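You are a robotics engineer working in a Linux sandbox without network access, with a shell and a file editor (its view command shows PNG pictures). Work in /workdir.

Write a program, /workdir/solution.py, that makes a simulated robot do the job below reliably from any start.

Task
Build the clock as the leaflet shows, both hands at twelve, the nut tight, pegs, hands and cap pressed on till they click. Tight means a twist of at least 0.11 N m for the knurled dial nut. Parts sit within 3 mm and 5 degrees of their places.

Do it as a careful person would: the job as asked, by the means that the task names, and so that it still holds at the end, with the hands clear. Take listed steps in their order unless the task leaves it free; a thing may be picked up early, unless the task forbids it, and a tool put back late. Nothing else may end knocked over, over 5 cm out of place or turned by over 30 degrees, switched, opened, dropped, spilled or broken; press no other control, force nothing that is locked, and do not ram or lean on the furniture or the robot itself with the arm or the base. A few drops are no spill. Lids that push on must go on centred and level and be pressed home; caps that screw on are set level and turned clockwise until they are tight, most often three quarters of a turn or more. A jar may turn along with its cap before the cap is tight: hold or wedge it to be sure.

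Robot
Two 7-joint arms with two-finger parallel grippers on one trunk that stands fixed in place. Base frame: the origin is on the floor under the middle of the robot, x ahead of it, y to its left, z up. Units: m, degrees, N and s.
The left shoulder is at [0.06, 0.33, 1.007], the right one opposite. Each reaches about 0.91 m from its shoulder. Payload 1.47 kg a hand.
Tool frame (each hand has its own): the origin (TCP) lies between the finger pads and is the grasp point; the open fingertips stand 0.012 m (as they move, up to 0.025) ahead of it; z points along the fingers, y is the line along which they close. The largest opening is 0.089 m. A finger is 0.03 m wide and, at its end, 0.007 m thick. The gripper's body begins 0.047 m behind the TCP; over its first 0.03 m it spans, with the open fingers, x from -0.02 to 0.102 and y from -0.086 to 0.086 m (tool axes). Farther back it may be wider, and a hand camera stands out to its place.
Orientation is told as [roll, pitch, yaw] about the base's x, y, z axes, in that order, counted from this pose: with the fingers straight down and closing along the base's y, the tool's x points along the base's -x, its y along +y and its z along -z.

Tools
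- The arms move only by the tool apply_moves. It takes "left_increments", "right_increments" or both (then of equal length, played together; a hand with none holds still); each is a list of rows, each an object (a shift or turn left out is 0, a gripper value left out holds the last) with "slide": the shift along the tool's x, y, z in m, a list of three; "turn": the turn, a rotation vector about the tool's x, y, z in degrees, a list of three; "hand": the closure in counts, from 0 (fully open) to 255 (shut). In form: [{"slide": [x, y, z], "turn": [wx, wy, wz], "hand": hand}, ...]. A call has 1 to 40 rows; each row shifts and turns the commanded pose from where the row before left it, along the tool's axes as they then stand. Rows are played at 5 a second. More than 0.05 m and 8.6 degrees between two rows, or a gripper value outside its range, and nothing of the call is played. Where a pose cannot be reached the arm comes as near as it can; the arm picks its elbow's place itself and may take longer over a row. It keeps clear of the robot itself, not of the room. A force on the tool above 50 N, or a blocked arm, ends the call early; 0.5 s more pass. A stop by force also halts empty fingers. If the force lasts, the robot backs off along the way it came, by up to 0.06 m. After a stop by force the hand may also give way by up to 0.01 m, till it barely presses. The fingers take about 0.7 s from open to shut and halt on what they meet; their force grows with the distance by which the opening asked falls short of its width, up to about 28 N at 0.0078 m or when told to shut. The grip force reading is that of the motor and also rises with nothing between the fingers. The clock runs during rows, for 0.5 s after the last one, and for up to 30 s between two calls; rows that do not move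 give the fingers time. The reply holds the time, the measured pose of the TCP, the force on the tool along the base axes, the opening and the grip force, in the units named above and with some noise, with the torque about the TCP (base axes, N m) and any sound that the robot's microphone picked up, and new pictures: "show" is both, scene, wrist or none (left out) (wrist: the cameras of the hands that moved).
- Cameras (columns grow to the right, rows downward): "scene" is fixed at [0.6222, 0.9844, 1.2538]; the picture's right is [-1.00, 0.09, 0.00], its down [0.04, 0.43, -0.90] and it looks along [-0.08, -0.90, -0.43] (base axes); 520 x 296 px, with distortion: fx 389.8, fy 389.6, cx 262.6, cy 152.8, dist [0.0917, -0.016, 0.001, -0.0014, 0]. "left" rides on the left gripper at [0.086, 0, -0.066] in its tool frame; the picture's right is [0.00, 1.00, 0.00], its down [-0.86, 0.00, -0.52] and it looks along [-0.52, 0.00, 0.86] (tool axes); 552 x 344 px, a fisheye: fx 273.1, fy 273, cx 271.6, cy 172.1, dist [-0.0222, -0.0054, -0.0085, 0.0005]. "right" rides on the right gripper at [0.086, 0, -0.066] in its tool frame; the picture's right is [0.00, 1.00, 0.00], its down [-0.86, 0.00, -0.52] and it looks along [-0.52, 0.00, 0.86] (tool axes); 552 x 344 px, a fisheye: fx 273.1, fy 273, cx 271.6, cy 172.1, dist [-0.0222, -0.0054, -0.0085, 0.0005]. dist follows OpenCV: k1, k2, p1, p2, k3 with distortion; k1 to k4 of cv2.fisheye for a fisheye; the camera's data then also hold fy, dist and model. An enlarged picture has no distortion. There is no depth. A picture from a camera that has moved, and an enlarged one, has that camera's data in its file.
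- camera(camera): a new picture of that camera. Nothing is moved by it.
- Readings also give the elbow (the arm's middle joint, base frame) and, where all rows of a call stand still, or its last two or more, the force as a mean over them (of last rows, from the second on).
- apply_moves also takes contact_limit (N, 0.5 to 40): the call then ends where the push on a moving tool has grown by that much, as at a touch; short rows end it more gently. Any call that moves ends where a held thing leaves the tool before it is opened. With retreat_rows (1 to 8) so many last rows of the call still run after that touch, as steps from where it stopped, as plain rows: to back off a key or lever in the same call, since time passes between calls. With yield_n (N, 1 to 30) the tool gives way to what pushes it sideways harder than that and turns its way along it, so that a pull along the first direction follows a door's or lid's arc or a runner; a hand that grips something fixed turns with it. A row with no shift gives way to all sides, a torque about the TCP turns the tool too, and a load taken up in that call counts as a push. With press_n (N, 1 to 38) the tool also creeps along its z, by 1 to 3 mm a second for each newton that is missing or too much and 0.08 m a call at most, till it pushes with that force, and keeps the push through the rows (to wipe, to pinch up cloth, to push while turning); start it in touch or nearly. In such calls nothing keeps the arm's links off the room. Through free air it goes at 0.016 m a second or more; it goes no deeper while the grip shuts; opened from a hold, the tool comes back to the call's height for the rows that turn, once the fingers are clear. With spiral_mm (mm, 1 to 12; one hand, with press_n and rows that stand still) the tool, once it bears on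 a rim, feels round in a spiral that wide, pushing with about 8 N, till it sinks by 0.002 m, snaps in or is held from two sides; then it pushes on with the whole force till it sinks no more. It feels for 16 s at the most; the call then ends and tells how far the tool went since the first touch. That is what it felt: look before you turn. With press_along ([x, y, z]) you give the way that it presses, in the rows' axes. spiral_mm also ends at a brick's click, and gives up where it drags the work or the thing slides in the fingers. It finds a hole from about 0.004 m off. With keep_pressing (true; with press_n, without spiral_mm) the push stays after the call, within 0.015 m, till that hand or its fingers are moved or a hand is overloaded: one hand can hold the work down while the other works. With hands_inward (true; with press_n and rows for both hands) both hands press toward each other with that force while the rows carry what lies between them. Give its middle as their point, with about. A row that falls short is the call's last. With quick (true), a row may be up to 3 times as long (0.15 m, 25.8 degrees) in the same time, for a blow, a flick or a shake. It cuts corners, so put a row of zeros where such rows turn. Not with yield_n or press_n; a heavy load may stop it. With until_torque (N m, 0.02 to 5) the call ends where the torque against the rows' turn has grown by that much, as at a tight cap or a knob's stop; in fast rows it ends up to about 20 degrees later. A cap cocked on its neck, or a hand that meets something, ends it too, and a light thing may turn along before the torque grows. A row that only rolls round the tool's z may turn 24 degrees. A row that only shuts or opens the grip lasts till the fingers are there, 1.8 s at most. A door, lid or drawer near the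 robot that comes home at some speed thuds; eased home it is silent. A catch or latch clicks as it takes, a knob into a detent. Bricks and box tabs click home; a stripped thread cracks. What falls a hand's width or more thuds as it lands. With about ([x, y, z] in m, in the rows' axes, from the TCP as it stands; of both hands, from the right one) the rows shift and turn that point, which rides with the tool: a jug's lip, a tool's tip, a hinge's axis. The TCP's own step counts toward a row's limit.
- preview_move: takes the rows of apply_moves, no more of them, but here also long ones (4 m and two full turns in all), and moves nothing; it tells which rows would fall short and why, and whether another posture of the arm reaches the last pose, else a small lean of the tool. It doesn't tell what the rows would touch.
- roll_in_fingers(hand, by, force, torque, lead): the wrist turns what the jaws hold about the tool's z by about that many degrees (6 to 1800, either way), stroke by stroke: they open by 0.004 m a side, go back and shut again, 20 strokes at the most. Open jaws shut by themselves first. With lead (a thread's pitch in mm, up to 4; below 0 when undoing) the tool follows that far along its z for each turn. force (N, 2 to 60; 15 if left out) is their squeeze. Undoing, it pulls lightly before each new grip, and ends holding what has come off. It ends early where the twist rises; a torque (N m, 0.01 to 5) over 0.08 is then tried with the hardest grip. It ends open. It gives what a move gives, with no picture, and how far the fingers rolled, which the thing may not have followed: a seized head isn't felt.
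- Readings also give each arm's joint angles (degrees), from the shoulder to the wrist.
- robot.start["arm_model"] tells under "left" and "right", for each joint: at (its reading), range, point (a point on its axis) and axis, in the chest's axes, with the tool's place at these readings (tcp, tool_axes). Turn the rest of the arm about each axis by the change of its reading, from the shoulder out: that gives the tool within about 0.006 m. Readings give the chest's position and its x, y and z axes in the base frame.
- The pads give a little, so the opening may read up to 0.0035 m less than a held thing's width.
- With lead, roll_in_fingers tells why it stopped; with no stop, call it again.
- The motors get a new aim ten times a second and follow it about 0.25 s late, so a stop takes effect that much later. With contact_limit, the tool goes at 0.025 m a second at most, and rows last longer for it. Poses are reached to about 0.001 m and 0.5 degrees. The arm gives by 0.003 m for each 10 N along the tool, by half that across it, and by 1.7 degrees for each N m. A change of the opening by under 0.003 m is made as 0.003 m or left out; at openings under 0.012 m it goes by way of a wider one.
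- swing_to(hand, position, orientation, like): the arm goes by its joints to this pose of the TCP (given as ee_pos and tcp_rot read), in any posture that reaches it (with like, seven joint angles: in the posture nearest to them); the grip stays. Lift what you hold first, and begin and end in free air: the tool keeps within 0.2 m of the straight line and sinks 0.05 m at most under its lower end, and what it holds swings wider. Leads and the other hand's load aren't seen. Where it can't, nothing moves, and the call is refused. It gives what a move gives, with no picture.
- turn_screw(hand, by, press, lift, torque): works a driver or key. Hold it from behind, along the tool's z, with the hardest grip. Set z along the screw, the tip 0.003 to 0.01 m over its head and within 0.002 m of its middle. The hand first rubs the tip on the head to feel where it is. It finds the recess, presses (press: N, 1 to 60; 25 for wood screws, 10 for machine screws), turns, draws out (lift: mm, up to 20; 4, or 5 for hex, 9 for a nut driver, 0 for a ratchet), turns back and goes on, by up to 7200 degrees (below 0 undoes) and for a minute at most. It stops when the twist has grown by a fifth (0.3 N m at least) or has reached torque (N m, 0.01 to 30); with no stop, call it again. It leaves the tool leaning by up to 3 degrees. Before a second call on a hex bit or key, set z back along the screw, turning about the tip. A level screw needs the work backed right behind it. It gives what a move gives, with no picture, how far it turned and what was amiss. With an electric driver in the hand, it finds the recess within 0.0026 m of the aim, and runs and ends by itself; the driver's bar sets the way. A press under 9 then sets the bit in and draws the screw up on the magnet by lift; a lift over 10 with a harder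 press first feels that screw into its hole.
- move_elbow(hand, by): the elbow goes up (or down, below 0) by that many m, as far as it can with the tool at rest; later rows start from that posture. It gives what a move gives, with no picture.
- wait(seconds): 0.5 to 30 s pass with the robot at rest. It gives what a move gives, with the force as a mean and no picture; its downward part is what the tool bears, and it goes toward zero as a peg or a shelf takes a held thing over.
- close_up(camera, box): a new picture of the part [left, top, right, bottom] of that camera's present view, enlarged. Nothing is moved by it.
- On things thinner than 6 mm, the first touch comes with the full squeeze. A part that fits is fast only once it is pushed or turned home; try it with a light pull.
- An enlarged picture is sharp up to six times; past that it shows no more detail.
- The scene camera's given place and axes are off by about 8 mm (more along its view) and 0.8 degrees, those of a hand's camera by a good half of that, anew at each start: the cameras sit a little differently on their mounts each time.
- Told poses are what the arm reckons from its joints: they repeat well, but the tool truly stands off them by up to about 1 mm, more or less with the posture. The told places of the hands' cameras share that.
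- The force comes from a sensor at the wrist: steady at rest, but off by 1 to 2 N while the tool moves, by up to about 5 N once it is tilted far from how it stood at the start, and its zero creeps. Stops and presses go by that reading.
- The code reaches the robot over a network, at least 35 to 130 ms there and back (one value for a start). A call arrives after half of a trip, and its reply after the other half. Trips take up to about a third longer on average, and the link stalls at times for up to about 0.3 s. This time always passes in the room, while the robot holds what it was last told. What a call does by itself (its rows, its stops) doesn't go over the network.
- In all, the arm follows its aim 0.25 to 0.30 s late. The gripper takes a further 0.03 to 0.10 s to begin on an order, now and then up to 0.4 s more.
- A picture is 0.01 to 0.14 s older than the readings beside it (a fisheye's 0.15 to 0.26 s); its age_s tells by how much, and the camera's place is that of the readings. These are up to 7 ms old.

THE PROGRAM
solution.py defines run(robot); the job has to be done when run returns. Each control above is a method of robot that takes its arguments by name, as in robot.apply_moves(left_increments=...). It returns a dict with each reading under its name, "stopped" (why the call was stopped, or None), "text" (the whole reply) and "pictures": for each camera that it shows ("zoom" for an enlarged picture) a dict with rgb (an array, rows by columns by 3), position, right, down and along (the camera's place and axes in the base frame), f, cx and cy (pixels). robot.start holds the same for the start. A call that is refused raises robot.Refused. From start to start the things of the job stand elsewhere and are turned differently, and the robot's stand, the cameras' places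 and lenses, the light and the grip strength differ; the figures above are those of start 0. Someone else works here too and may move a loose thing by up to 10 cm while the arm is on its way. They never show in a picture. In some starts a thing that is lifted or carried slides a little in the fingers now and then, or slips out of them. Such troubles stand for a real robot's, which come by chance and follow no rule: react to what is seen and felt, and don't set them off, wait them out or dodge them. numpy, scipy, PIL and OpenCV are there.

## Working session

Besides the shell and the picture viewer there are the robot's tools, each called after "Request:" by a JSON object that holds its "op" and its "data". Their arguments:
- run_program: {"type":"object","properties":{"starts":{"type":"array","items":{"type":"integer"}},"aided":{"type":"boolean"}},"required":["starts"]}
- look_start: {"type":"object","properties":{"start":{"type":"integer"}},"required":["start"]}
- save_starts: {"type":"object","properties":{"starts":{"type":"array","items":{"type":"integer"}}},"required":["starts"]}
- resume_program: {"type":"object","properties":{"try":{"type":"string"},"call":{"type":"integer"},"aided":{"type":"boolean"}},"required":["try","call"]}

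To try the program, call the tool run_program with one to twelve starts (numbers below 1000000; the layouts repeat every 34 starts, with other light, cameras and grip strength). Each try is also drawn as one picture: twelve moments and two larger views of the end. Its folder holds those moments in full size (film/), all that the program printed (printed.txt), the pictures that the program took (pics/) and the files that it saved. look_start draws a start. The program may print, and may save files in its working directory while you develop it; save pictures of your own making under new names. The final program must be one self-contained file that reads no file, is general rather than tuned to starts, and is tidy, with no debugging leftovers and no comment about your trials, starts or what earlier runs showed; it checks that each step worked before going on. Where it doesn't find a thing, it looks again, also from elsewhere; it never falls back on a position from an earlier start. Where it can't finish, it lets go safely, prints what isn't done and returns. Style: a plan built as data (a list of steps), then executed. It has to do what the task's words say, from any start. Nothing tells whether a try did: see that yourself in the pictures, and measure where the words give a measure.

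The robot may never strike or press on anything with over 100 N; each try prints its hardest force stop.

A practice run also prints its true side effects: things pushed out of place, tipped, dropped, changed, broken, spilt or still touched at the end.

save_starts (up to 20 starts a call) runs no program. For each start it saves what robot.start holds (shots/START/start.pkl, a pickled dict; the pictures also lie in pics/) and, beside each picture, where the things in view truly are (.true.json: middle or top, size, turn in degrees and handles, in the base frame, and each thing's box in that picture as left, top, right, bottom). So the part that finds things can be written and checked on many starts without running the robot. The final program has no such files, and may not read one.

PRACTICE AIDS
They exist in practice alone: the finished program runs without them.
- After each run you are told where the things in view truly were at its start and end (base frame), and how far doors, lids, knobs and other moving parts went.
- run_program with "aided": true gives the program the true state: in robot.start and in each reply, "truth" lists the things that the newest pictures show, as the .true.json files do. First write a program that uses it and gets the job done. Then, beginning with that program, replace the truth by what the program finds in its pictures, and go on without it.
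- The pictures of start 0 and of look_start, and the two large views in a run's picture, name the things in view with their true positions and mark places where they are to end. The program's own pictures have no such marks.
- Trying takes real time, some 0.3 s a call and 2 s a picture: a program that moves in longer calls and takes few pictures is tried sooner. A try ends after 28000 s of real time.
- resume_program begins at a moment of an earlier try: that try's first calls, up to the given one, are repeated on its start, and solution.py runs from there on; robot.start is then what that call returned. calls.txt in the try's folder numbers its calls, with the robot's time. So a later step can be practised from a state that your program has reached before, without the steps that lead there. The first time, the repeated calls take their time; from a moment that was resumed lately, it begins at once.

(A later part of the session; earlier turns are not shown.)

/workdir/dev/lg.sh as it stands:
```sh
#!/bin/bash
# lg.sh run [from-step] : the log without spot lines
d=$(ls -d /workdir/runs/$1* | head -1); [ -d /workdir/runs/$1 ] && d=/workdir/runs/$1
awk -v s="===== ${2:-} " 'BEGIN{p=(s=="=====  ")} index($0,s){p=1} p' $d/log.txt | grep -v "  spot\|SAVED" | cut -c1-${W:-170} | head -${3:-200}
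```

```bash
cd /workdir && cat src/c_parts.py
```

```text
# ---------------------------------------------------------------- the parts

# The kit's measures are in its own millimetres; their true size is taken from the case.
CASE_TOP, DIAL_TOP, TRAY_FLOOR, POCKET_FLOOR, MOVEMENT_TOP, SHAFT_TIP = 23.6, 27.4, 5.8, 5.8, 21.8, 58.5
DIAL_RADIUS, RING_RADIUS, PIN_TOP = 88.75, 60.0, 13.2


def turned_part(*rings):
    """A convex piece with these (radius, height) rings."""
    return np.vstack([circle(*ring) for ring in rings])


def blade(half, root, shoulder, tip, thick):
    return np.array([[x, side * y, z] for x, y in ((root, half), (shoulder, half), (tip, 0.2))
                     for side in (-1, 1) for z in (0, thick)])


def is_upright(pose):
    return pose.R[2, 2] > 0.9


def is_lying(pose):
    return abs(pose.R[2, 2]) < 0.7


def blobs(chart, field, size, least, spacing):
    smooth = chart.blurred(chart.drawn(field), size) * chart.valid
    return chart.points(peaks(smooth, least, spacing / chart.pitch))


def round_spots(chart, field, inside, outside, least):
    """Places where the field is higher on a circle than on a wider one, nearly all the way round."""
    smooth = chart.blurred(chart.drawn(field), 0.3 * (outside - inside))
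    moved = lambda by: cv2.warpAffine(smooth, np.c_[np.eye(2), -by / chart.pitch], smooth.shape[::-1],
                                      borderMode=cv2.BORDER_REPLICATE)
    steps = np.sort([moved(inside * way) - moved(outside * way) for way in circle(1, count=12)[:, :2]], axis=0)
    return chart.points(peaks(steps[3:8].mean(axis=0) * chart.valid, least, inside / chart.pitch)[:24])


def best_heading(view, origins, probes, mm):
    """The level pose, of all headings about these origins, at which the probes read highest.

    A probe is a field, points of the part, and their weight. The origin is the middle of the first probe.
    """
    poses = [Pose(origin - R @ probes[0][1].mean(axis=0) * mm, R)
             for origin in origins for R in (spin(UP, heading) for heading in range(0, 360, 4))]
    score = sum(weight * sample(field, view.pixels(np.array([pose(mm * points) for pose in poses]))).mean(axis=1)
                for field, points, weight in probes)
    return poses[int(np.argmax(score))], score.max()


def hanger_shown(view, case, mm):
    """The share of the red hanger and post that is seen where a case of this pose has them."""
    points = case(mm * np.vstack([circle(6, 5, 8) + [97, 0, 0], block((84, 88), (-2, 2), (31,))]))
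    return np.mean(sample(view.tint("red"), view.pixels(points)) * view.unhidden(points))


class Part:
    """A kind of part: its shape, which stands on z = 0, and how to tell it in a picture."""

    name, colour, pieces = "", "", []
    rests = (TRAY_FLOOR, 0.0)      # heights at which it may lie
    spared = np.zeros((0, 3))      # points of it that the fingers keep off
    plain = 18.0                   # its likeness in a plain view
    side, keyed, soft = "right", False, False

    def __init__(self, mm):
        self.mm = mm

    def field(self, view):
        return view.tint(self.colour)

    def layers(self, view, pose):
        """Pairs of a field and the pieces whose outline shows in it."""
        return [(self.field(view), self.pieces)]

    @property
    def extent(self):
        """The radius of a ball about its origin that holds it, with some room."""
        return np.linalg.norm(np.vstack(self.pieces), axis=1).max() * self.mm + 0.01

    def must_tip(self, pose):
        return not is_upright(pose)

    def convinces(self, views, pose):
        """Whether what was fitted is this part and not something like it."""
        return self.likeness(views, pose) > 0.4 * self.plain

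    def solid(self, pose, pieces=None):
        return [pose(piece * self.mm) for piece in pieces or self.pieces]

    def chart(self, view, middle, height, half):
        pitch = max(0.35 * MM, 1 / view.scale_at(middle))
        return Chart(view, Pose(middle + height * self.mm * UP), half, pitch)

    def likeness(self, views, pose):
        """By how much the fields fall across the outline, summed along it."""
        total = 0.0
        for view in views:
            step = 1.5 * MM * view.scale_at(pose.p)
            for field, pieces in self.layers(view, pose):
                solid = self.solid(pose, pieces)
                ends, shares, normals = outline(view, solid, step)
                pixels = view.pixels(between(solid, ends, shares))
                total += np.sum(sample(field, pixels - step * normals) - sample(field, pixels + step * normals))
        return total / len(views)

    def fit(self, views, pose, spread, **options):
        """The pose that fits the pictures, and how well; spread is along the pose's own axes (mm, degrees)."""
        def shape(pieces):
            return lambda x: self.solid(pose.nudged(x), pieces)

        spread = np.maximum(spread, 1e-3) * np.repeat([MM, np.pi / 180], 3)
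        sights = [(view, field, shape(pieces)) for view in views for field, pieces in self.layers(view, pose)]
        x, quality = fit_outline(sights, np.zeros(6), spread, **options)
        return pose.nudged(x), quality

    def fit_at_rest(self, views, pose):
        """Like fit, for a part that lies somewhere; its height is free only if there are several views."""
        upright, several = np.abs(pose.R[2]) > 0.7, len(views) > 1
        return self.fit(views, pose, np.r_[np.where(upright, 3.0 * several, 3.0),
                                           np.where(upright, 8.0, 1.5 * several)])

    def sightings(self, views, middle, half, rests, tries, may_rest=lambda pose, rest: True):
        """The poses at which the part may lie about a point of the table, each with its quality, the best first."""
        guesses = [guess for rest in rests for guess in self.guesses(views[-1], middle + rest * self.mm * UP, half)
                   if may_rest(guess, rest)]
        groups = []
        for guess in sorted(guesses, key=lambda guess: -self.likeness(views, guess)):
            group = next((group for group in groups if apart(group[0].p, guess.p) < 0.011), None)
            groups.append([guess]) if group is None else group.append(guess)
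        merit = lambda fit: fit[1] * self.likeness(views, fit[0])
        return sorted((max((self.fit_at_rest(views, guess) for guess in group[:tries]), key=merit)
                       for group in groups[:12]), key=merit, reverse=True)


class Movement(Part):
    name, colour, width, height = "movement", "red", 52.8, 16.0
    side, keyed, plain = "left", True, 42.0
    body = block((-28.5, 28.5), (-25.5, 25.5), (0, 16))
    label = block((18.4, 29.2), (-10.4, 10.4), (15.9, 16))
    tab = block((28, 39.7), (-9.4, 9.4), (0, 5.7))
    shaft = [cylinder(3.6, 16, 30), cylinder(2.7, 30, 39), turned_part((1.6, 39), (1.6, 52), (1.1, 52.5))]
    pieces = [body, label, tab, *shaft]

    def layers(self, view, pose):
        return [(self.field(view), [self.label, self.tab]), (view.light, self.shaft)]

    def guesses(self, view, floor, half):
        red, brass = self.field(view), view.tint("wood", ("grey",))
        chart, found = self.chart(view, floor, 16, half + 0.025), []
        probes = [(red, block((20, 24, 28), (-8, 0, 8), (16,)), 1), (red, block((32, 38), (-7, 7), (5,)), 0.5),
                  (red, block((20, 26), (-14, 14), (16,)), -0.5), (red, block((14,), (-8, 0, 8), (16,)), -0.5),
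                  (brass, circle(2.8, 22, 6), 0.7), (brass, circle(15, 16, 8), -1)]
        for spot in blobs(chart, red, 5 * MM, 0.3, 0.02)[:4]:
            origins = spot + MM * block(range(-9, 10, 3), range(-9, 10, 3), (0,))
            pose, score = best_heading(view, origins, probes, self.mm)
            found += [pose] * int(score > 1.0)
        return found


class Shaft(Part):
    """The movement, told by the brass of its shaft alone."""

    name, pieces, rests = "movement", Movement.shaft[::2], (TRAY_FLOOR,)
    width, height, plain = 3.2, 52.5, 20.0

    def field(self, view):
        return view.tint("yellow", ("grey", "red"))

    def guesses(self, view, floor, half):
        return [Pose(floor + shift) for shift in MM * block(range(-14, 15, 2), range(-14, 15, 2), (0,))]


class Sleeve(Part):
    """The movement's white sleeve, seen against the dial's sun or against brass."""

    pieces = [cylinder(2.7, 37, 45), cylinder(1.6, 45, SHAFT_TIP)]

    def field(self, view):
        return view.tint("grey", ("yellow",))


class Dial(Part):
    name, side, thickness = "dial", "left", 3.8
    rests, pieces = (38.6,), [cylinder(DIAL_RADIUS, 0, thickness)]
    holes = ring_places(np.array([0, 0, thickness, RING_RADIUS, 0]))

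    def fit_holes(self, view, pose, spread=(20, 20, 20, 5, 5, 10)):
        """Its pose from its twelve holes, starting from a guess."""
        holes, spread, x = self.holes * self.mm, np.array(spread) * np.repeat([MM, np.pi / 180], 3), np.zeros(6)
        for slack in (0.014, 0.003):
            face = pose.nudged(x) @ Pose(self.thickness * self.mm * UP)
            seen = dark_holes(Chart(view, face, 0.1, 0.3 * MM), 2.9 * self.mm)
            hours, found = match(pose.nudged(x)(holes), seen, slack)
            if len(hours) < 6:
                raise Trouble("the dial is not where it should be")
            misses = lambda x: (view.pixels(pose.nudged(x)(holes[hours])) - view.pixels(seen[found])).ravel()
            x = least_squares(lambda x: np.r_[misses(x), x / spread], x, x_scale=spread, loss="soft_l1").x
        return pose.nudged(x)

    def guesses(self, view, floor, half):
        holes = dark_holes(Chart(view, Pose(floor + self.thickness * self.mm * UP), half, 0.5 * MM), 2.9 * self.mm)
        found = []
        for ring in rings_among(holes, 8):
            headings = ring[4] + np.arange(0, 360, 30)
            scores = [self.signs_of_twelve(view, ring, heading) for heading in headings]
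            log('twelve', np.round(scores, 2))
            if max(scores) > 0.4:
                middle = view.pose.p + (ring[:3] - view.pose.p) * RING_RADIUS * self.mm / ring[3]
                found.append(Pose(middle - self.thickness * self.mm * UP, spin(UP, headings[np.argmax(scores)])))
        return found

    @staticmethod
    def signs_of_twelve(view, ring, heading):
        """How plainly the rim has a dark notch at this heading and the blue wave opposite."""
        rim = ring[:3] + ring[3] * 84 / RING_RADIUS * np.array([level(heading + turn)
                                                                for turn in (0, -7, 7, 155, 180, 205)])
        seen, pixels = view.unhidden(rim), view.pixels(rim)
        light, blue = sample(view.light, pixels), sample(view.tint("blue", ("grey",)), pixels) * seen
        return max(light[1:3].min() - light[0], 0) * seen[:3].all() + blue[3:].mean()


class RoundPart(Part):
    radius, height, contrast = 0.0, 0.0, 0.25

    @property
    def pieces(self):
        return [cylinder(self.radius, 0, self.height)]

    @property
    def width(self):
        return 2 * self.radius

    def guesses(self, view, floor, half):
        chart = self.chart(view, floor, self.height / 2, half)
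        spots = round_spots(chart, self.field(view), (self.radius - 2) * self.mm,
                            (self.radius + 2.5) * self.mm, self.contrast)
        return [Pose(spot - self.height / 2 * self.mm * UP) for spot in spots]

    def centred(self, view, spot, floor, height, axis):
        """The pose with its z along the axis whose middle is so high, on the line of sight to the spot."""
        middle = view.on_plane(view.pixels(spot), floor + height * self.mm * UP)
        return Pose(middle - self.height / 2 * self.mm * axis, axes_about(axis, UP))

    def on_its_side(self, view, spot, floor):
        return [self.centred(view, spot, floor, self.radius, level(heading)) for heading in range(0, 360, 15)]


class RubberWasher(RoundPart):
    name, radius, height, rests, contrast = "rubber washer", 12.0, 1.8, (PIN_TOP, TRAY_FLOOR, 0.0), 0.12
    side, soft = "left", True

    def field(self, view):
        return -view.light


class BrassWasher(RoundPart):
    name, radius, height, rests = "brass washer", 9.9, 1.6, (PIN_TOP, TRAY_FLOOR, 0.0)
    side, plain = "left", 28.0

    def field(self, view):
        return view.warmth


class Nut(RoundPart):
    name, radius, height, plain = "nut", 9.6, 7.9, 27.0

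    def field(self, view):
        return view.warmth


class Cap(RoundPart):
    name, colour, radius, height = "cap", "yellow", 6.0, 9.0


class Peg(RoundPart):
    """Its origin is under the head, and its z runs from the stem to the head."""

    radius, height, stem, stem_width, socket = 6.0, 9.5, 12.0, 4.7, 14.0
    pieces = [turned_part((6, 0), (6, 8.6), (5.1, 9.5)), turned_part((1.3, -12), (2.35, -10.9), (2.35, 0))]

    def __init__(self, mm, colour):
        self.mm, self.colour, self.name = mm, colour, colour + " peg"

    def must_tip(self, pose):
        return not is_lying(pose)

    def layers(self, view, pose):
        return [(self.field(view), self.pieces[:1] if is_upright(pose) else self.pieces)]

    def convinces(self, views, pose):
        """The cap has no stem, and a hand's blade is longer than one."""
        axis = pose(block((0,), (0,), (4, -9.5, -19, -27)) * self.mm)
        head, stem, *beyond = np.median([sample(self.field(view), view.pixels(axis)) for view in views], axis=0)
        return super().convinces(views, pose) and (is_upright(pose) or stem > 0.4 * head > min(beyond))

    def guesses(self, view, floor, half):
        found = []
        for spot in blobs(self.chart(view, floor, self.radius, half), self.field(view), 3 * MM, 0.3, 0.008)[:10]:
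            found += self.on_its_side(view, spot, floor) + [
                self.centred(view, spot, floor, self.socket + self.height / 2, UP),
                self.centred(view, spot, floor, self.height / 2, -UP)]
        return found


class Crown(Part):
    """A peg's head or the cap as the hand that holds it sees it: the side is pale, the upper edge is plain."""

    def __init__(self, part):
        self.mm, self.colour, edge = part.mm, part.colour, part.height - 0.9
        self.pieces = [cylinder(part.radius, edge - 0.1, edge), cylinder(part.radius, 0, edge)]

    def layers(self, view, pose):
        tint = view.tint(self.colour, ("grey", "blue"))
        return [(self.field(view), self.pieces[:1]), (np.minimum(tint, 0.4), self.pieces[1:])]


class Hand(RoundPart):
    """Its origin is under the hub, and its x runs along the blade."""

    blade, keyed, plain, spared = None, True, 45.0, block(range(12, 31, 3), (0,), (2,))

    @property
    def pieces(self):
        return [cylinder(self.radius, 0, self.height), self.blade]

    def guesses(self, view, floor, half):
        field, found = self.field(view), []
        along = np.linspace(12, self.blade[:, 0].max() - 8, 6)
        probes = [(field, circle(self.radius - 2, self.height / 2, 8), 1), (field, block(along, (0,), (1,)), 1),
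                  (field, block(along[2:], (-8, 8), (1,)), -1), (field, circle(self.radius + 4, 3, 8)[1:], -1)]
        for spot in blobs(self.chart(view, floor, self.height / 2, half), field, 4 * MM, 0.25, 0.012)[:6]:
            pose, score = best_heading(view, spot + MM * block((-3, 0, 3), (-3, 0, 3), (0,)), probes, self.mm)
            found += [pose] * int(score > 0.7)
        return found


class HourHand(Hand):
    name, colour, radius, height, blade = "hour hand", "red", 7.9, 7.0, blade(3.8, 5, 25, 33.3, 2.4)


class MinuteHand(Hand):
    name, colour, radius, height, blade = "minute hand", "blue", 6.75, 6.3, blade(2.9, 5, 43, 51, 1.5)
```

```bash
cd /workdir && W=150 dev/lg.sh 046_start45 18 40; W=150 dev/lg.sh 046_start53 18 30
```

```text
[1178 1685s] ===== 18 put the brass washer on the shaft cpu 54
[1194 1708s] inspect brass washer ([537.9, 407.8, 751.8], [-0.7, -0.3, 0.0]) tilt 1 0.94 32.4
[1197 1712s] close [0.1, 0.1, 0.0] 1.0 w 21.6 cost 0.00 ([-12.4, 0.0, 23.2], [168.0, 13.1, 52.6])
[1201 1718s] picked [0.4, 0.3, -0.2] w 22.4 [ 0.6  0.3 -0.2] 27.6
[1202 1720s] weight [0.  0.1 0.2]
[1207 1728s] shaft [-0.6, -0.2, 0.0] 0.66
[1208 1728s] in hand [0.1, 0.0, 0.0] [-0.   0.6  0. ] 0.98
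[1211 1735s] feel [0.0, 0.0, 0.0] [-0.8, 0.4, -0.1] through 2.7
[1217 1743s] clock left [0.0, -0.2, 0.0] 2.09
[1218 1743s] sits ([-0.6, -0.3, 0.4], [0.0, -0.0, 0.2]) 0.25 -0.8
[1218 1743s] TROUBLE the part does not sit in its place
[1224 1750s] clock left [0.2, 0.0, 0.0] 2.09
[1225 1750s] sits ([-0.8, -0.3, 0.4], [0.0, -0.0, -0.1]) 0.2 -1.0
[1287 1827s] inspect brass washer ([753.4, -393.8, 748.2], [-0.5, -0.2, 2.0]) tilt 0 0.96 39.2
[1304 1849s] inspect brass washer ([753.6, -394.0, 748.1], [-0.5, -0.0, -1.3]) tilt 1 0.95 39.1
[1348 1903s] inspect brass washer ([744.1, -178.5, 745.9], [0.4, -1.3, -0.3]) tilt 1 0.71 6.9
[1385 1955s] TROUBLE no brass washer is found
[1392 1962s] clock left [-0.2, 0.0, 0.0] 2.16
[1393 1962s] sits ([-0.7, -0.2, 0.4], [0.0, -0.0, -0.1]) 0.19 -1.1
[1445 2032s] inspect brass washer ([753.7, -393.9, 748.2], [0.5, 1.1, -1.0]) tilt 1 0.95 38.5
[1462 2053s] inspect brass washer ([753.4, -394.0, 748.4], [-0.4, 0.4, -1.1]) tilt 1 0.96 37.8
[1543 2158s] TROUBLE no brass washer is found
[1550 2165s] clock left [0.3, 0.0, 0.0] 2.13
[1551 2165s] sits ([-0.5, -0.1, -0.1], [0.0, -0.0, -0.1]) 0.12 -1.4
[1603 2238s] inspect brass washer ([753.6, -394.0, 748.0], [-0.1, 0.8, -0.7]) tilt 1 0.97 39.4
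[1620 2259s] inspect brass washer ([753.5, -393.9, 748.5], [-0.8, -0.3, -0.0]) tilt 1 0.95 38.9
[1701 2365s] TROUBLE no brass washer is found
[1708 2373s] clock left [-0.1, 0.0, 0.0] 2.11
[1709 2373s] sits ([-0.7, -0.2, 0.4], [0.0, -0.0, 0.2]) 0.27 -0.8
[1761 2446s] inspect brass washer ([753.4, -393.9, 748.5], [-0.5, -0.3, -1.5]) tilt 1 0.96 39.1
[1778 2469s] inspect brass washer ([753.6, -394.0, 747.8], [1.8, -0.2, -0.8]) tilt 2 0.95 38.8
[1833 2539s] inspect brass washer ([744.4, -178.7, 745.7], [0.7, -0.8, -0.8]) tilt 1 0.7 6.9
[1859 2576s] TROUBLE no brass washer is found
[1426 1938s] ===== 18 put the brass washer on the shaft cpu 46
[1440 1956s] inspect brass washer ([572.2, 550.5, 754.3], [1.1, 0.5, -0.5]) tilt 1 0.91 28.9
[1443 1960s] close [-0.8, 0.3, 0.0] 1.0 w 19.9 cost 0.00 ([-12.4, 0.0, 23.2], [162.5, 34.8, 51.7])
[1448 1967s] picked [0.2, 1.0, -0.2] w 20.4 [0.8 0.4 0.5] 27.7
[1449 1969s] weight [ 0.  -0.3  0.4]
[1454 1975s] shaft [-0.8, 1.3, 0.0] 0.68
[1455 1975s] in hand [0.1, -0.1, 0.0] [-0.   0.2  0.2] 0.99
[1460 1984s] feel [0.0, 0.0, 0.0] [1.2, -0.2, 4.7] through 2.5
[1462 1987s] feel [0.7, 0.4, 0.0] [-0.2, 0.2, 0.6] through 2.5
[1468 1994s] clock left [-0.1, 0.0, 0.0] 6.61
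[1469 1994s] sits ([0.5, -0.2, 0.3], [0.0, 0.0, -0.1]) 0.05 -0.4
[1469 1994s] TROUBLE the part does not sit in its place
[1475 2001s] clock left [0.3, 0.2, 0.0] 6.73
[1476 2001s] sits ([0.3, -0.3, 0.6], [0.0, 0.0, 0.1]) 0.09 -0.3
[1538 2080s] inspect brass washer ([823.9, -275.0, 751.7], [1.1, 0.7, -0.3]) tilt 1 0.95 21.5
[1603 2161s] TROUBLE no brass washer is found
[1610 2170s] clock left [-0.2, -0.7, 0.0] 6.67
[1611 2170s] sits ([0.6, 0.5, 0.3], [-0.0, 0.0, -0.0]) 0.09 -0.4
[1662 2231s] inspect brass washer ([823.8, -275.3, 751.7], [1.9, -0.2, -0.1]) tilt 2 0.95 21.3
[1727 2311s] TROUBLE no brass washer is found
[1734 2318s] clock left [0.0, 0.8, 0.0] 6.67
[1735 2318s] sits ([0.6, -0.4, 0.4], [0.0, 0.0, -0.0]) 0.1 -0.4
[1786 2380s] inspect brass washer ([823.9, -275.2, 751.9], [1.7, -0.2, -0.2]) tilt 2 0.97 20.9
[1851 2456s] TROUBLE no brass washer is found
[1858 2463s] clock left [-0.1, -0.2, 0.0] 6.67
[1859 2463s] sits ([0.6, -0.3, 0.4], [0.0, 0.0, 0.1]) 0.06 -0.4
[1910 2530s] inspect brass washer ([823.7, -275.3, 752.0], [2.1, -0.2, -0.6]) tilt 2 0.92 20.7
[1975 2606s] TROUBLE no brass washer is found
```

```bash
cd /workdir && for r in 34 35 36 38 39 44 45 48 50 53; do echo -n "$r: "; W=150 dev/lg.sh 046_start$r 18 40 | grep -m1 sits; done; for r in runs/043_* runs/044_* runs/042_*; do b=$(basename $r); echo -n "$b: "; W=150 dev/lg.sh $b 18 40 | grep -m1 sits; echo; done | grep sits; cat dev/sh.py; cat dev/replay.py; cat dev/hook.py
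```

```text
34: [1188 1624s] sits ([0.4, -0.8, 0.8], [0.0, 0.0, -0.1]) 1.0 15.0
35: [1317 1806s] sits ([0.1, 0.1, 0.5], [-0.0, 0.0, -0.0]) 1.0 10.0
36: [1398 1878s] sits ([0.1, -0.7, 0.8], [0.0, -0.0, -0.1]) 1.0 20.4
38: [1618 2144s] sits ([-0.3, -1.1, 0.6], [0.0, -0.0, -0.1]) 1.0 5.5
39: [1321 1757s] sits ([0.7, -1.0, 0.9], [0.0, 0.0, 0.1]) 1.0 18.2
44: [1464 2000s] sits ([0.7, 0.1, 0.5], [-0.0, 0.0, -0.3]) 1.0 9.0
45: [1218 1743s] sits ([-0.6, -0.3, 0.4], [0.0, -0.0, 0.2]) 0.25 -0.8
48: [1310 1775s] sits ([0.3, -0.1, 0.6], [-0.0, -0.0, 0.1]) 1.0 19.2
50: [1417 1898s] sits ([0.5, -1.1, 0.8], [0.0, -0.0, 0.1]) 1.0 15.5
53: [1469 1994s] sits ([0.5, -0.2, 0.3], [0.0, 0.0, -0.1]) 0.05 -0.4
043_start12: [1165 1485s] sits ([-0.4, -1.1, 0.6], [0.0, -0.0, 0.1]) 1.0 7.4
043_start17: [1345 1808s] sits ([-0.2, -1.1, 1.1], [0.0, -0.0, -0.0]) 1.0 14.3
043_start8: [1531 2064s] sits ([-0.4, 0.2, 0.7], [-0.0, -0.0, -0.0]) 0.96 -1.7
044_start13: [1660 2215s] sits ([0.1, 0.6, 0.6], [-0.0, 0.0, -0.2]) 1.0 15.2
044_start3: [1189 1669s] sits ([-0.7, -0.1, 0.5], [0.0, -0.0, 0.1]) 1.0 10.8
044_start6: [1201 1640s] sits ([-0.5, -0.7, 0.6], [0.0, -0.0, 0.3]) 1.0 10.3
042_start7: [1306 1712s] sits ([0.1, 0.3, 4.5], [-0.0, -0.0, 0.1]) 1.0 15.1
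"""sh.py run [first last] [n] [size]: montage of the debug pictures"""
import sys; sys.path.insert(0,'/workdir/dev')
from load import *
d=rundir(sys.argv[1]); a=sys.argv[2:]
lo,hi=(int(a[0]),int(a[1])) if a else (0,10**6)
fs=[f for f in sorted(glob.glob(d+'/d[0-9]*.jpg')) if lo<=int(os.path.basename(f)[1:5])<=hi and (len(a)<5 or any(w in f for w in a[4].split(',')))]
ims=[]
for f in fs[:40]:
    im=cv2.imread(f)[:,:,::-1].copy(); cv2.putText(im,os.path.basename(f)[1:-4],(4,22),0,0.8,(255,255,0),2); ims.append(im)
print(len(fs)); grid(ims,int(a[2]) if len(a)>2 else 4,'/workdir/v/a.png',int(a[3]) if len(a)>3 else 400)
"""replay recorded replies from a saved state"""
import sys,re; sys.path.insert(0,'/workdir/dev')
from load import *
g=program(); globals().update({k:v for k,v in g.items() if k!='__name__'})
np.set_printoptions(precision=2,suppress=True,linewidth=190)
mm3=lambda v: np.round(np.asarray(v)*1000,1).tolist()
pstr=lambda pose:(mm3(pose.p), np.round(Rotation.from_matrix(pose.R).as_rotvec(degrees=True), 1).tolist())
g.update(trace=lambda *a:None,traced=lambda:"",log=lambda *a:None,show=lambda *a:None,keep=lambda *a,**k:None,mm3=mm3,pstr=pstr)
class End(Exception): pass
class Fake:
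    class Refused(Exception): pass
    def __init__(s,C,i): s.C=C; s.i=i; s.start=C[0][2]
    def __getattr__(s,name):
        if name.startswith('__'): raise AttributeError(name)
        def call(**kw):
            s.i+=1
            if s.i>=len(s.C) or s.C[s.i][0]!=name: raise End(s.i)
            r=dict(s.C[s.i][2]); r['pictures']={c:dict(p,rgb=rgb(p)) for c,p in r['pictures'].items() if c=='zoom'}
            return r
        return call
def bench(run,k):
    d=rundir(run); own=int(re.findall(r'\[(\d+) \d+s\] SAVED %s call'%k,open(d+'/log.txt').read())[-1])
    F=Fake(calls(d),own); sys.modules['sol']._rec=lambda:F
    B=pickle.load(open(f'{d}/state_{k}.pkl','rb'))[1][0]
    B.__dict__.setdefault('dial', None)
    for a in B.arms: a.__dict__.setdefault('shades',dict(PALETTE))
    return B,F
def view_at(B,C,i):
    """the view of the close_up that is call i"""
    name,kw,r=C[i]; arm=getattr(B,kw['camera']); p=r['pictures']['zoom']; p=dict(p,rgb=rgb(p))
    arm.read([c[2] for c in C[:i+1] if 'left_ee_pos' in c[2]][-1])
    return arm,View(p,told_pose(p).nudged(arm.mount_error),arm.grey,[(arm.pose,arm.opening)],arm.shades)
JET=cv2.applyColorMap(np.arange(256,dtype=np.uint8)[None],cv2.COLORMAP_JET)[0,:,::-1].tolist()
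def topview(pose,part,things,tool=None,opening=0,size=400):
    im=np.zeros((size,size,3),np.uint8); px=lambda P:np.round(size/2-(P-pose.p)[...,[1,0]]*size/0.08).astype(np.int32)
    z0=np.vstack(part.solid(pose))[:,2].min()
    for P in things[np.argsort(things[:,2])]:
        h=(P[2]-z0)*1000; c=JET[int(np.clip(h*9,0,255))]
        cv2.rectangle(im,px(P)-3,px(P)+3,c,-1)
    for s in part.solid(pose): cv2.polylines(im,[cv2.convexHull(px(s))],True,(255,255,255),1)
    if tool is not None:
        for b in finger_boxes(opening)[[0,3]]: cv2.polylines(im,[cv2.convexHull(px(tool(block(*b.T))))],True,(255,0,255),1)
    return im


def save(job, name):
    with open('state_%s.pkl' % name, 'wb') as f: pickle.dump((REC.n + REC.n0, job), f)
    log('SAVED', name, 'call', REC.n + REC.n0)
def restore(robot):
    global REC
    if not STATES or robot.start.get('time', 1) < 0.5:
        REC = Recorder(robot); REC.n0 = 0; return None
    REC = Recorder(robot)
    R = robot.start if 'left_ee_pos' in robot.start else REC.wait(seconds=0.5)
    STATE = min(STATES, key=lambda s: np.linalg.norm(np.r_[R['left_ee_pos'], R['right_ee_pos'], R['time'] / 1000] - s[0]))[1]
    n, job = pickle.loads(zlib.decompress(base64.b64decode(STATE))); REC.n0 = n
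    job[0].__dict__.setdefault('dial', None)
    return job
def mm3(v): return (np.round(np.asarray(v) * 1000, 1) + 0.0).tolist()
def note(arm, what, reply=None):
    log(what, 'p', mm3(arm.pose.p), 'F', arm.force.tolist(), 'w %.1f' % (arm.opening * 1000), *([[l.split('; the commanded')[0][:170] for l in said(reply) if not l.startswith('stops so')]] if reply else []))
def show(view, groups=(), name=None):
    """draws outlines over a view and saves it"""
    im = np.clip(view.rgb, 0, 255).astype(np.uint8).copy()
    for pieces in groups:
        ends, sh, n = outline(view, pieces, 4.0)
        for p in view.pixels(between(pieces, ends, sh)):
            x, y = np.round(p).astype(int)
            if 0 < x < im.shape[1] and 0 <= y < im.shape[0]: im[y, x] = 255; im[y, x - 1] = 0
    cv2.imwrite('d%04d_%s.jpg' % (REC.n + REC.n0, name), im[:, :, ::-1], [cv2.IMWRITE_JPEG_QUALITY, 92])
def posed(part, pose): return [pose(part.mm * p) for p in part.pieces]
def pstr(pose): return mm3(pose.p), np.round(Rotation.from_matrix(pose.R).as_rotvec(degrees=True), 1).tolist()
_TR = []
def trace(*a): _TR.append(':'.join(str(float(x)).rstrip('0').rstrip('.') for x in a))
def traced():
    s = ' '.join(_TR); _TR.clear(); return s
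```

```bash
cd /workdir && sed -n 1,330p src/a_core.py
```

```text
"""Builds the toy clock of the leaflet with two arms and their hand cameras."""
from contextlib import suppress
from itertools import product

import cv2
import numpy as np
from scipy.ndimage import binary_erosion, binary_fill_holes, binary_opening, distance_transform_edt, map_coordinates
from scipy.optimize import least_squares
from scipy.spatial.transform import Rotation

MM = 0.001
UP = np.array([0.0, 0.0, 1.0])
FINGERS_DOWN = np.diag([-1.0, 1.0, -1.0])
WIDEST = 0.0888


class Trouble(Exception):
    """Something did not work out; the step may be tried again."""


class OutOfSight(Trouble):
    """No camera can be brought over a place."""


# ---------------------------------------------------------------- geometry

def unit(v):
    v = np.asarray(v, float)
    return v / np.linalg.norm(v)


def spin(axis, degrees):
    return Rotation.from_rotvec(unit(axis) * np.radians(degrees)).as_matrix()


def level(heading):
    """The horizontal unit vector with this heading."""
    return np.array([np.cos(np.radians(heading)), np.sin(np.radians(heading)), 0.0])


def heading_of(v):
    return np.degrees(np.arctan2(v[1], v[0]))


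def apart(a, b):
    """The distance between points, seen from above."""
    return np.linalg.norm((a - b)[..., :2], axis=-1)


def wrap(degrees, period=360.0):
    return (degrees + period / 2) % period - period / 2


def angle_between(a, b):
    return np.degrees(np.arccos(np.clip(unit(a) @ unit(b), -1, 1)))


def lean(heading, tilt):
    """Tool axes with the camera's side toward the heading and the fingers leaning that way."""
    return spin(UP, heading + 180) @ spin([0, 1, 0], tilt) @ FINGERS_DOWN


def axes_about(z, x=(1.0, 0.0, 0.0)):
    """Axes with the given z, and x as near as can be to the given one."""
    z = unit(z)
    y = np.cross(z, x)
    y = unit(y if np.linalg.norm(y) > 1e-6 else np.cross(z, [0.0, 1.0, 0.0]))
    return np.column_stack([np.cross(y, z), y, z])


def circle(radius, height=0.0, count=36):
    a = np.arange(count) * 2 * np.pi / count
    return np.column_stack([radius * np.cos(a), radius * np.sin(a), np.full(count, height)])


def cylinder(radius, low, high):
    return np.vstack([circle(radius, low), circle(radius, high)])


def block(xs, ys, zs):
    return np.array([[x, y, z] for x in xs for y in ys for z in zs], float)


class Pose:
    """A place and three axes."""

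    def __init__(self, p=(0.0, 0.0, 0.0), R=None):
        self.p = np.array(p, float)
        self.R = np.eye(3) if R is None else np.array(R, float)

    def __call__(self, points):
        return self.p + np.asarray(points, float) @ self.R.T

    def __matmul__(self, other):
        return Pose(self(other.p), self.R @ other.R)

    def __add__(self, shift):
        return Pose(self.p + shift, self.R)

    def local(self, points):
        return (np.asarray(points, float) - self.p) @ self.R

    def inverse(self):
        return Pose(-self.p @ self.R, self.R.T)

    def nudged(self, change):
        """Shifted and turned along its own axes by six numbers (m, rad)."""
        return self @ Pose(change[:3], Rotation.from_rotvec(change[3:6]).as_matrix())

    def turned(self, axis, degrees, about):
        R = spin(axis, degrees)
        return Pose(about + R @ (self.p - about), R @ self.R)

    def turn_to(self, other):
        """The rotation vector (degrees, own axes) that leads to the other pose."""
        return Rotation.from_matrix(self.R.T @ other.R).as_rotvec(degrees=True)


def tip_reach(opening):
    """How far the fingertips stand ahead of the TCP: they swing on 55 mm links."""
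    return np.sqrt(0.055 ** 2 - (opening / 2 - 0.009) ** 2) - 0.0299


def finger_boxes(opening):
    """The two fingers as boxes in the tool's frame: lowest and highest corner of each."""
    boxes = MM * np.array([[[-16, 0, -11], [16, 7, 0]], [[-16, 0, -40], [16, 8, -11]],
                           [[-9, 0, -70], [9, 13, -10.5]]]) + [0, opening / 2, tip_reach(opening)]
    return np.vstack([boxes, np.sort(boxes * [1, -1, 1], axis=1)])


def hand_boxes(opening):
    """The whole hand as boxes in the tool's frame: fingers, their links, body, camera and wrist."""
    links = MM * np.array([[[-17, 0, -55], [17, 21, -38]], [[-19, 0, -75], [19, 37, -52]],
                           [[-12, 0, -100], [12, 53, -61]]]) + [0, opening / 2, tip_reach(opening)]
    body = MM * np.array([[[-21, -53, -120], [28, 53, -47]], [[-58, -42, -150], [45, 42, -82]],
                          [[0, -48, -105], [112, 48, -62]], [[-46, -46, -300], [46, 46, -120]]])
    return np.vstack([finger_boxes(opening), links, np.sort(links * [1, -1, 1], axis=1), body])


def gap_to_boxes(points, boxes):
    """How far the nearest of the points is from any of the boxes; below 0 inside one."""
    beyond = np.maximum(boxes[:, 0] - points[:, None], points[:, None] - boxes[:, 1])
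    gaps = np.linalg.norm(np.maximum(beyond, 0), axis=2) + np.minimum(beyond.max(axis=2), 0)
    return gaps.min(initial=1.0)


def lowest(pose, boxes):
    """The height of the lowest corner of boxes that ride with a pose."""
    return pose.p[2] + (boxes * pose.R[2]).min(axis=1).sum(axis=1).min()


# ---------------------------------------------------------------- pictures

# Colours as (red - green, green - blue) over the brightest channel.
PALETTE = {"grey": (0.0, 0.0), "wood": (0.19, 0.21), "orange": (0.41, 0.28), "yellow": (0.21, 0.48),
           "red": (0.54, 0.0), "teal": (-0.52, -0.02), "blue": (-0.23, -0.34)}


def told_pose(picture):
    axes = np.column_stack([picture["right"], picture["down"], picture["along"]])
    return Pose(picture["position"], Rotation.from_matrix(axes).as_matrix())


class View:
    """An enlarged picture, the place of its camera, and the hands that stand in its way."""

    def __init__(self, picture, pose, grey=1.0, hands=(), shades=PALETTE):
        self.rgb = (np.asarray(picture["rgb"]) / grey).astype(np.float32)
        self.f = picture["f"]
        self.c = np.array([picture["cx"], picture["cy"]], float)
        self.pose, self.hands, self.shades, self.tints = pose, list(hands), shades, {}
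        smooth = cv2.GaussianBlur(self.rgb, (0, 0), 0.9)
        self.light = np.log(smooth.mean(axis=2) + 15.0)
        self.warmth = np.log(smooth[..., :2].sum(axis=2) + 30.0) - 0.6 * np.log(smooth[..., 2] + 15.0)
        self.chroma = -np.diff(smooth, axis=2) / (smooth.max(axis=2, keepdims=True) + 12.0)

    def tint(self, colour, rivals=tuple(PALETTE)):
        """For each pixel 1 at this colour, falling to 0 at any of the others."""
        shade = self.shades[colour]
        if (shade, rivals) not in self.tints:
            gaps = {name: np.subtract(shade, PALETTE[name]) for name in rivals if name != colour}
            shares = [(self.chroma - PALETTE[name]) @ gap / (gap @ gap) for name, gap in gaps.items()]
            self.tints[shade, rivals] = np.clip(np.min(shares, axis=0), 0.0, 1.0).astype(np.float32)
        return self.tints[shade, rivals]

    def shade_at(self, points):
        return [np.median(sample(self.chroma[..., channel], self.pixels(points))) for channel in (0, 1)]

    def colourful(self):
        """1 where something stands on the grey of the table and the trays."""
        return (np.linalg.norm(self.chroma, axis=2) > 0.14).astype(np.float32)

    def silhouette(self, pieces, margin):
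        mask = np.zeros(self.light.shape, np.float32)
        width = max(1, int(2 * margin * self.scale_at(pieces[0].mean(axis=0))))
        for piece in pieces:
            hull = cv2.convexHull(np.round(self.pixels(piece)).astype(np.int32))
            cv2.polylines(cv2.fillConvexPoly(mask, hull, 1.0), [hull], True, 1.0, width)
        return mask

    def unhidden(self, points, margin=0.6 * MM):
        """Which of the points are in the picture and not behind a finger."""
        seen = self.shows(self.pixels(points), 4)
        for hand, opening in self.hands:
            eye = hand.local(self.pose.p)
            ray = hand.local(points) - eye
            for box in finger_boxes(opening) + [[-margin], [margin]]:
                cuts = (box - eye) / np.where(ray == 0, 1e-9, ray)[..., None, :]
                enter, leave = cuts.min(axis=-2).max(axis=-1), cuts.max(axis=-2).min(axis=-1)
                seen &= (enter > leave) | (enter > 1) | (leave < 0)
        return seen

    def pixels(self, points, pose=None):
        d = (pose or self.pose).local(points)
        return self.c + self.f * d[..., :2] / np.maximum(d[..., 2:], 1e-3)

    def rays(self, pixels):
        d = (np.asarray(pixels, float) - self.c) / self.f
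        return np.concatenate([d, np.ones_like(d[..., :1])], axis=-1) @ self.pose.R.T

    def on_plane(self, pixels, point, normal=UP):
        d = self.rays(pixels)
        return self.pose.p + d * ((point - self.pose.p) @ normal / (d @ normal))[..., None]

    def shows(self, pixels, margin=2):
        far = np.array(self.rgb.shape[1::-1]) - 1 - margin
        return np.all((pixels >= margin) & (pixels <= far), axis=-1)

    def scale_at(self, point):
        """Pixels per metre at a point."""
        return self.f / self.pose.local(point)[2]


class Chart:
    """A view redrawn on a plane: columns run along the plane's x, rows along its y."""

    def __init__(self, view, plane, half, pitch):
        self.plane, self.pitch = plane, pitch
        self.middle = int(round(half / pitch))
        cells = np.arange(2 * self.middle + 1)
        self.grid = self.points(np.stack(np.meshgrid(cells, cells), axis=-1))
        source = view.pixels(self.grid)
        self.valid, self.source = view.shows(source).astype(np.float32), source.astype(np.float32)
        self.rgb = self.drawn(view.rgb)

    def drawn(self, field):
        return cv2.remap(field, self.source, None, cv2.INTER_LINEAR, borderMode=cv2.BORDER_REPLICATE)

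    def points(self, cells):
        flat = (np.asarray(cells, float) - self.middle) * self.pitch
        return self.plane.p + flat @ self.plane.R[:, :2].T

    def cells(self, points):
        return self.plane.local(points)[..., :2] / self.pitch + self.middle

    def blurred(self, field, size):
        return cv2.GaussianBlur(field, (0, 0), size / self.pitch)


def sample(field, pixels):
    return map_coordinates(field, [pixels[..., 1], pixels[..., 0]], order=1, mode="nearest")


def falling_edges(field, pixels, normals, reach):
    """Where the field falls most steeply along each normal: the offsets and the slopes."""
    steps = np.arange(-reach - 1, reach + 1.01, 0.5)
    profile = sample(field, pixels[:, None] + steps[None, :, None] * normals[:, None])
    slope = profile[:, :-2] - profile[:, 2:]
    best = np.argmax(slope[:, 1:-1] * (1 - 0.3 * (steps[2:-2] / reach) ** 2), axis=1) + 1
    a, b, c = (slope[np.arange(len(best)), best + k] for k in (-1, 0, 1))
    return steps[best + 1] + 0.5 * np.clip(0.5 * (a - c) / np.minimum(a - 2 * b + c, -1e-9), -1, 1), b


def peaks(field, above, apart):
    """Local maxima, the highest first, as (column, row)."""
    size = 2 * int(apart) + 1
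    top = (field > above) & (field >= cv2.dilate(field, np.ones((size, size), np.uint8)))
    rows, columns = np.nonzero(top)
    return np.column_stack([columns, rows])[np.argsort(-field[rows, columns])].astype(float)


def outline(view, pieces, spacing):
    """Samples of the outline of some convex pieces: two corners and a share for each, and its normal."""
    hulls, ends, shares, normals, first = [], [], [], [], 0
    for piece in pieces:
        pixels = view.pixels(piece).astype(np.float32)
        order = cv2.convexHull(pixels, clockwise=False, returnPoints=False).ravel()
        sides = pixels[np.roll(order, -1)] - pixels[order]
        lengths = np.maximum(np.linalg.norm(sides, axis=1), 1e-6)
        outward = sides @ [[0, -1], [1, 0]] / lengths[:, None]
        walk = np.arange(spacing / 2, lengths.sum(), spacing)
        side = np.searchsorted(np.cumsum(lengths), walk).clip(0, len(order) - 1)
        shares.append(1 - (np.cumsum(lengths)[side] - walk) / lengths[side])
        ends.append(first + np.column_stack([order[side], np.roll(order, -1)[side]]))
        normals.append(outward[side])
        hulls.append((outward, np.sum(outward * pixels[order], axis=1)))
        first += len(piece)
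    owner = np.repeat(np.arange(len(pieces)), [len(share) for share in shares])
    ends, shares, normals = np.vstack(ends), np.concatenate(shares), np.vstack(normals)
    points = between(pieces, ends, shares)
    free, outside = view.unhidden(points), view.pixels(points) + 2.0 * normals
    for index, (outward, offsets) in enumerate(hulls):
        free &= (owner == index) | ((outside @ outward.T - offsets).max(axis=1) > 1.0)
    return ends[free], shares[free], normals[free]


def between(pieces, ends, shares):
    corners = np.vstack(pieces)
    return corners[ends[:, 0]] * (1 - shares[:, None]) + corners[ends[:, 1]] * shares[:, None]


def fit_outline(sights, guess, spread, reaches=(3.0, 1.5, 0.8, 0.5), steep=0.08):
    """Fits a shape's numbers so that its outline lies where the pictures' fields fall off.

    Each sight is a view, a field in it and a function from the numbers to convex pieces; edges are
    sought within the reaches (mm). Returns the numbers and the share of the outline that lies on an edge.
    """
    count = len(guess)
    blurs = [0.0015 * np.linalg.norm(shape(guess)[0][0] - view.pose.p) for view, _, shape in sights]
    guess, spread = np.r_[guess, np.zeros(len(sights))], np.r_[spread, blurs]
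    x = guess.copy()

    def misses(numbers):
        """How far the edges lie from the outline, which blur may swell a little in each sight."""
        return np.concatenate([np.zeros(0)] + [
            (np.sum((view.pixels(between(shape(numbers), ends, shares)) - pixels) * normals, axis=1)
             + numbers[count + index] * scale) / max(0.12 * MM * scale, 0.5)
            for index, view, shape, scale, ends, shares, normals, pixels in marks])

    for reach in reaches:
```

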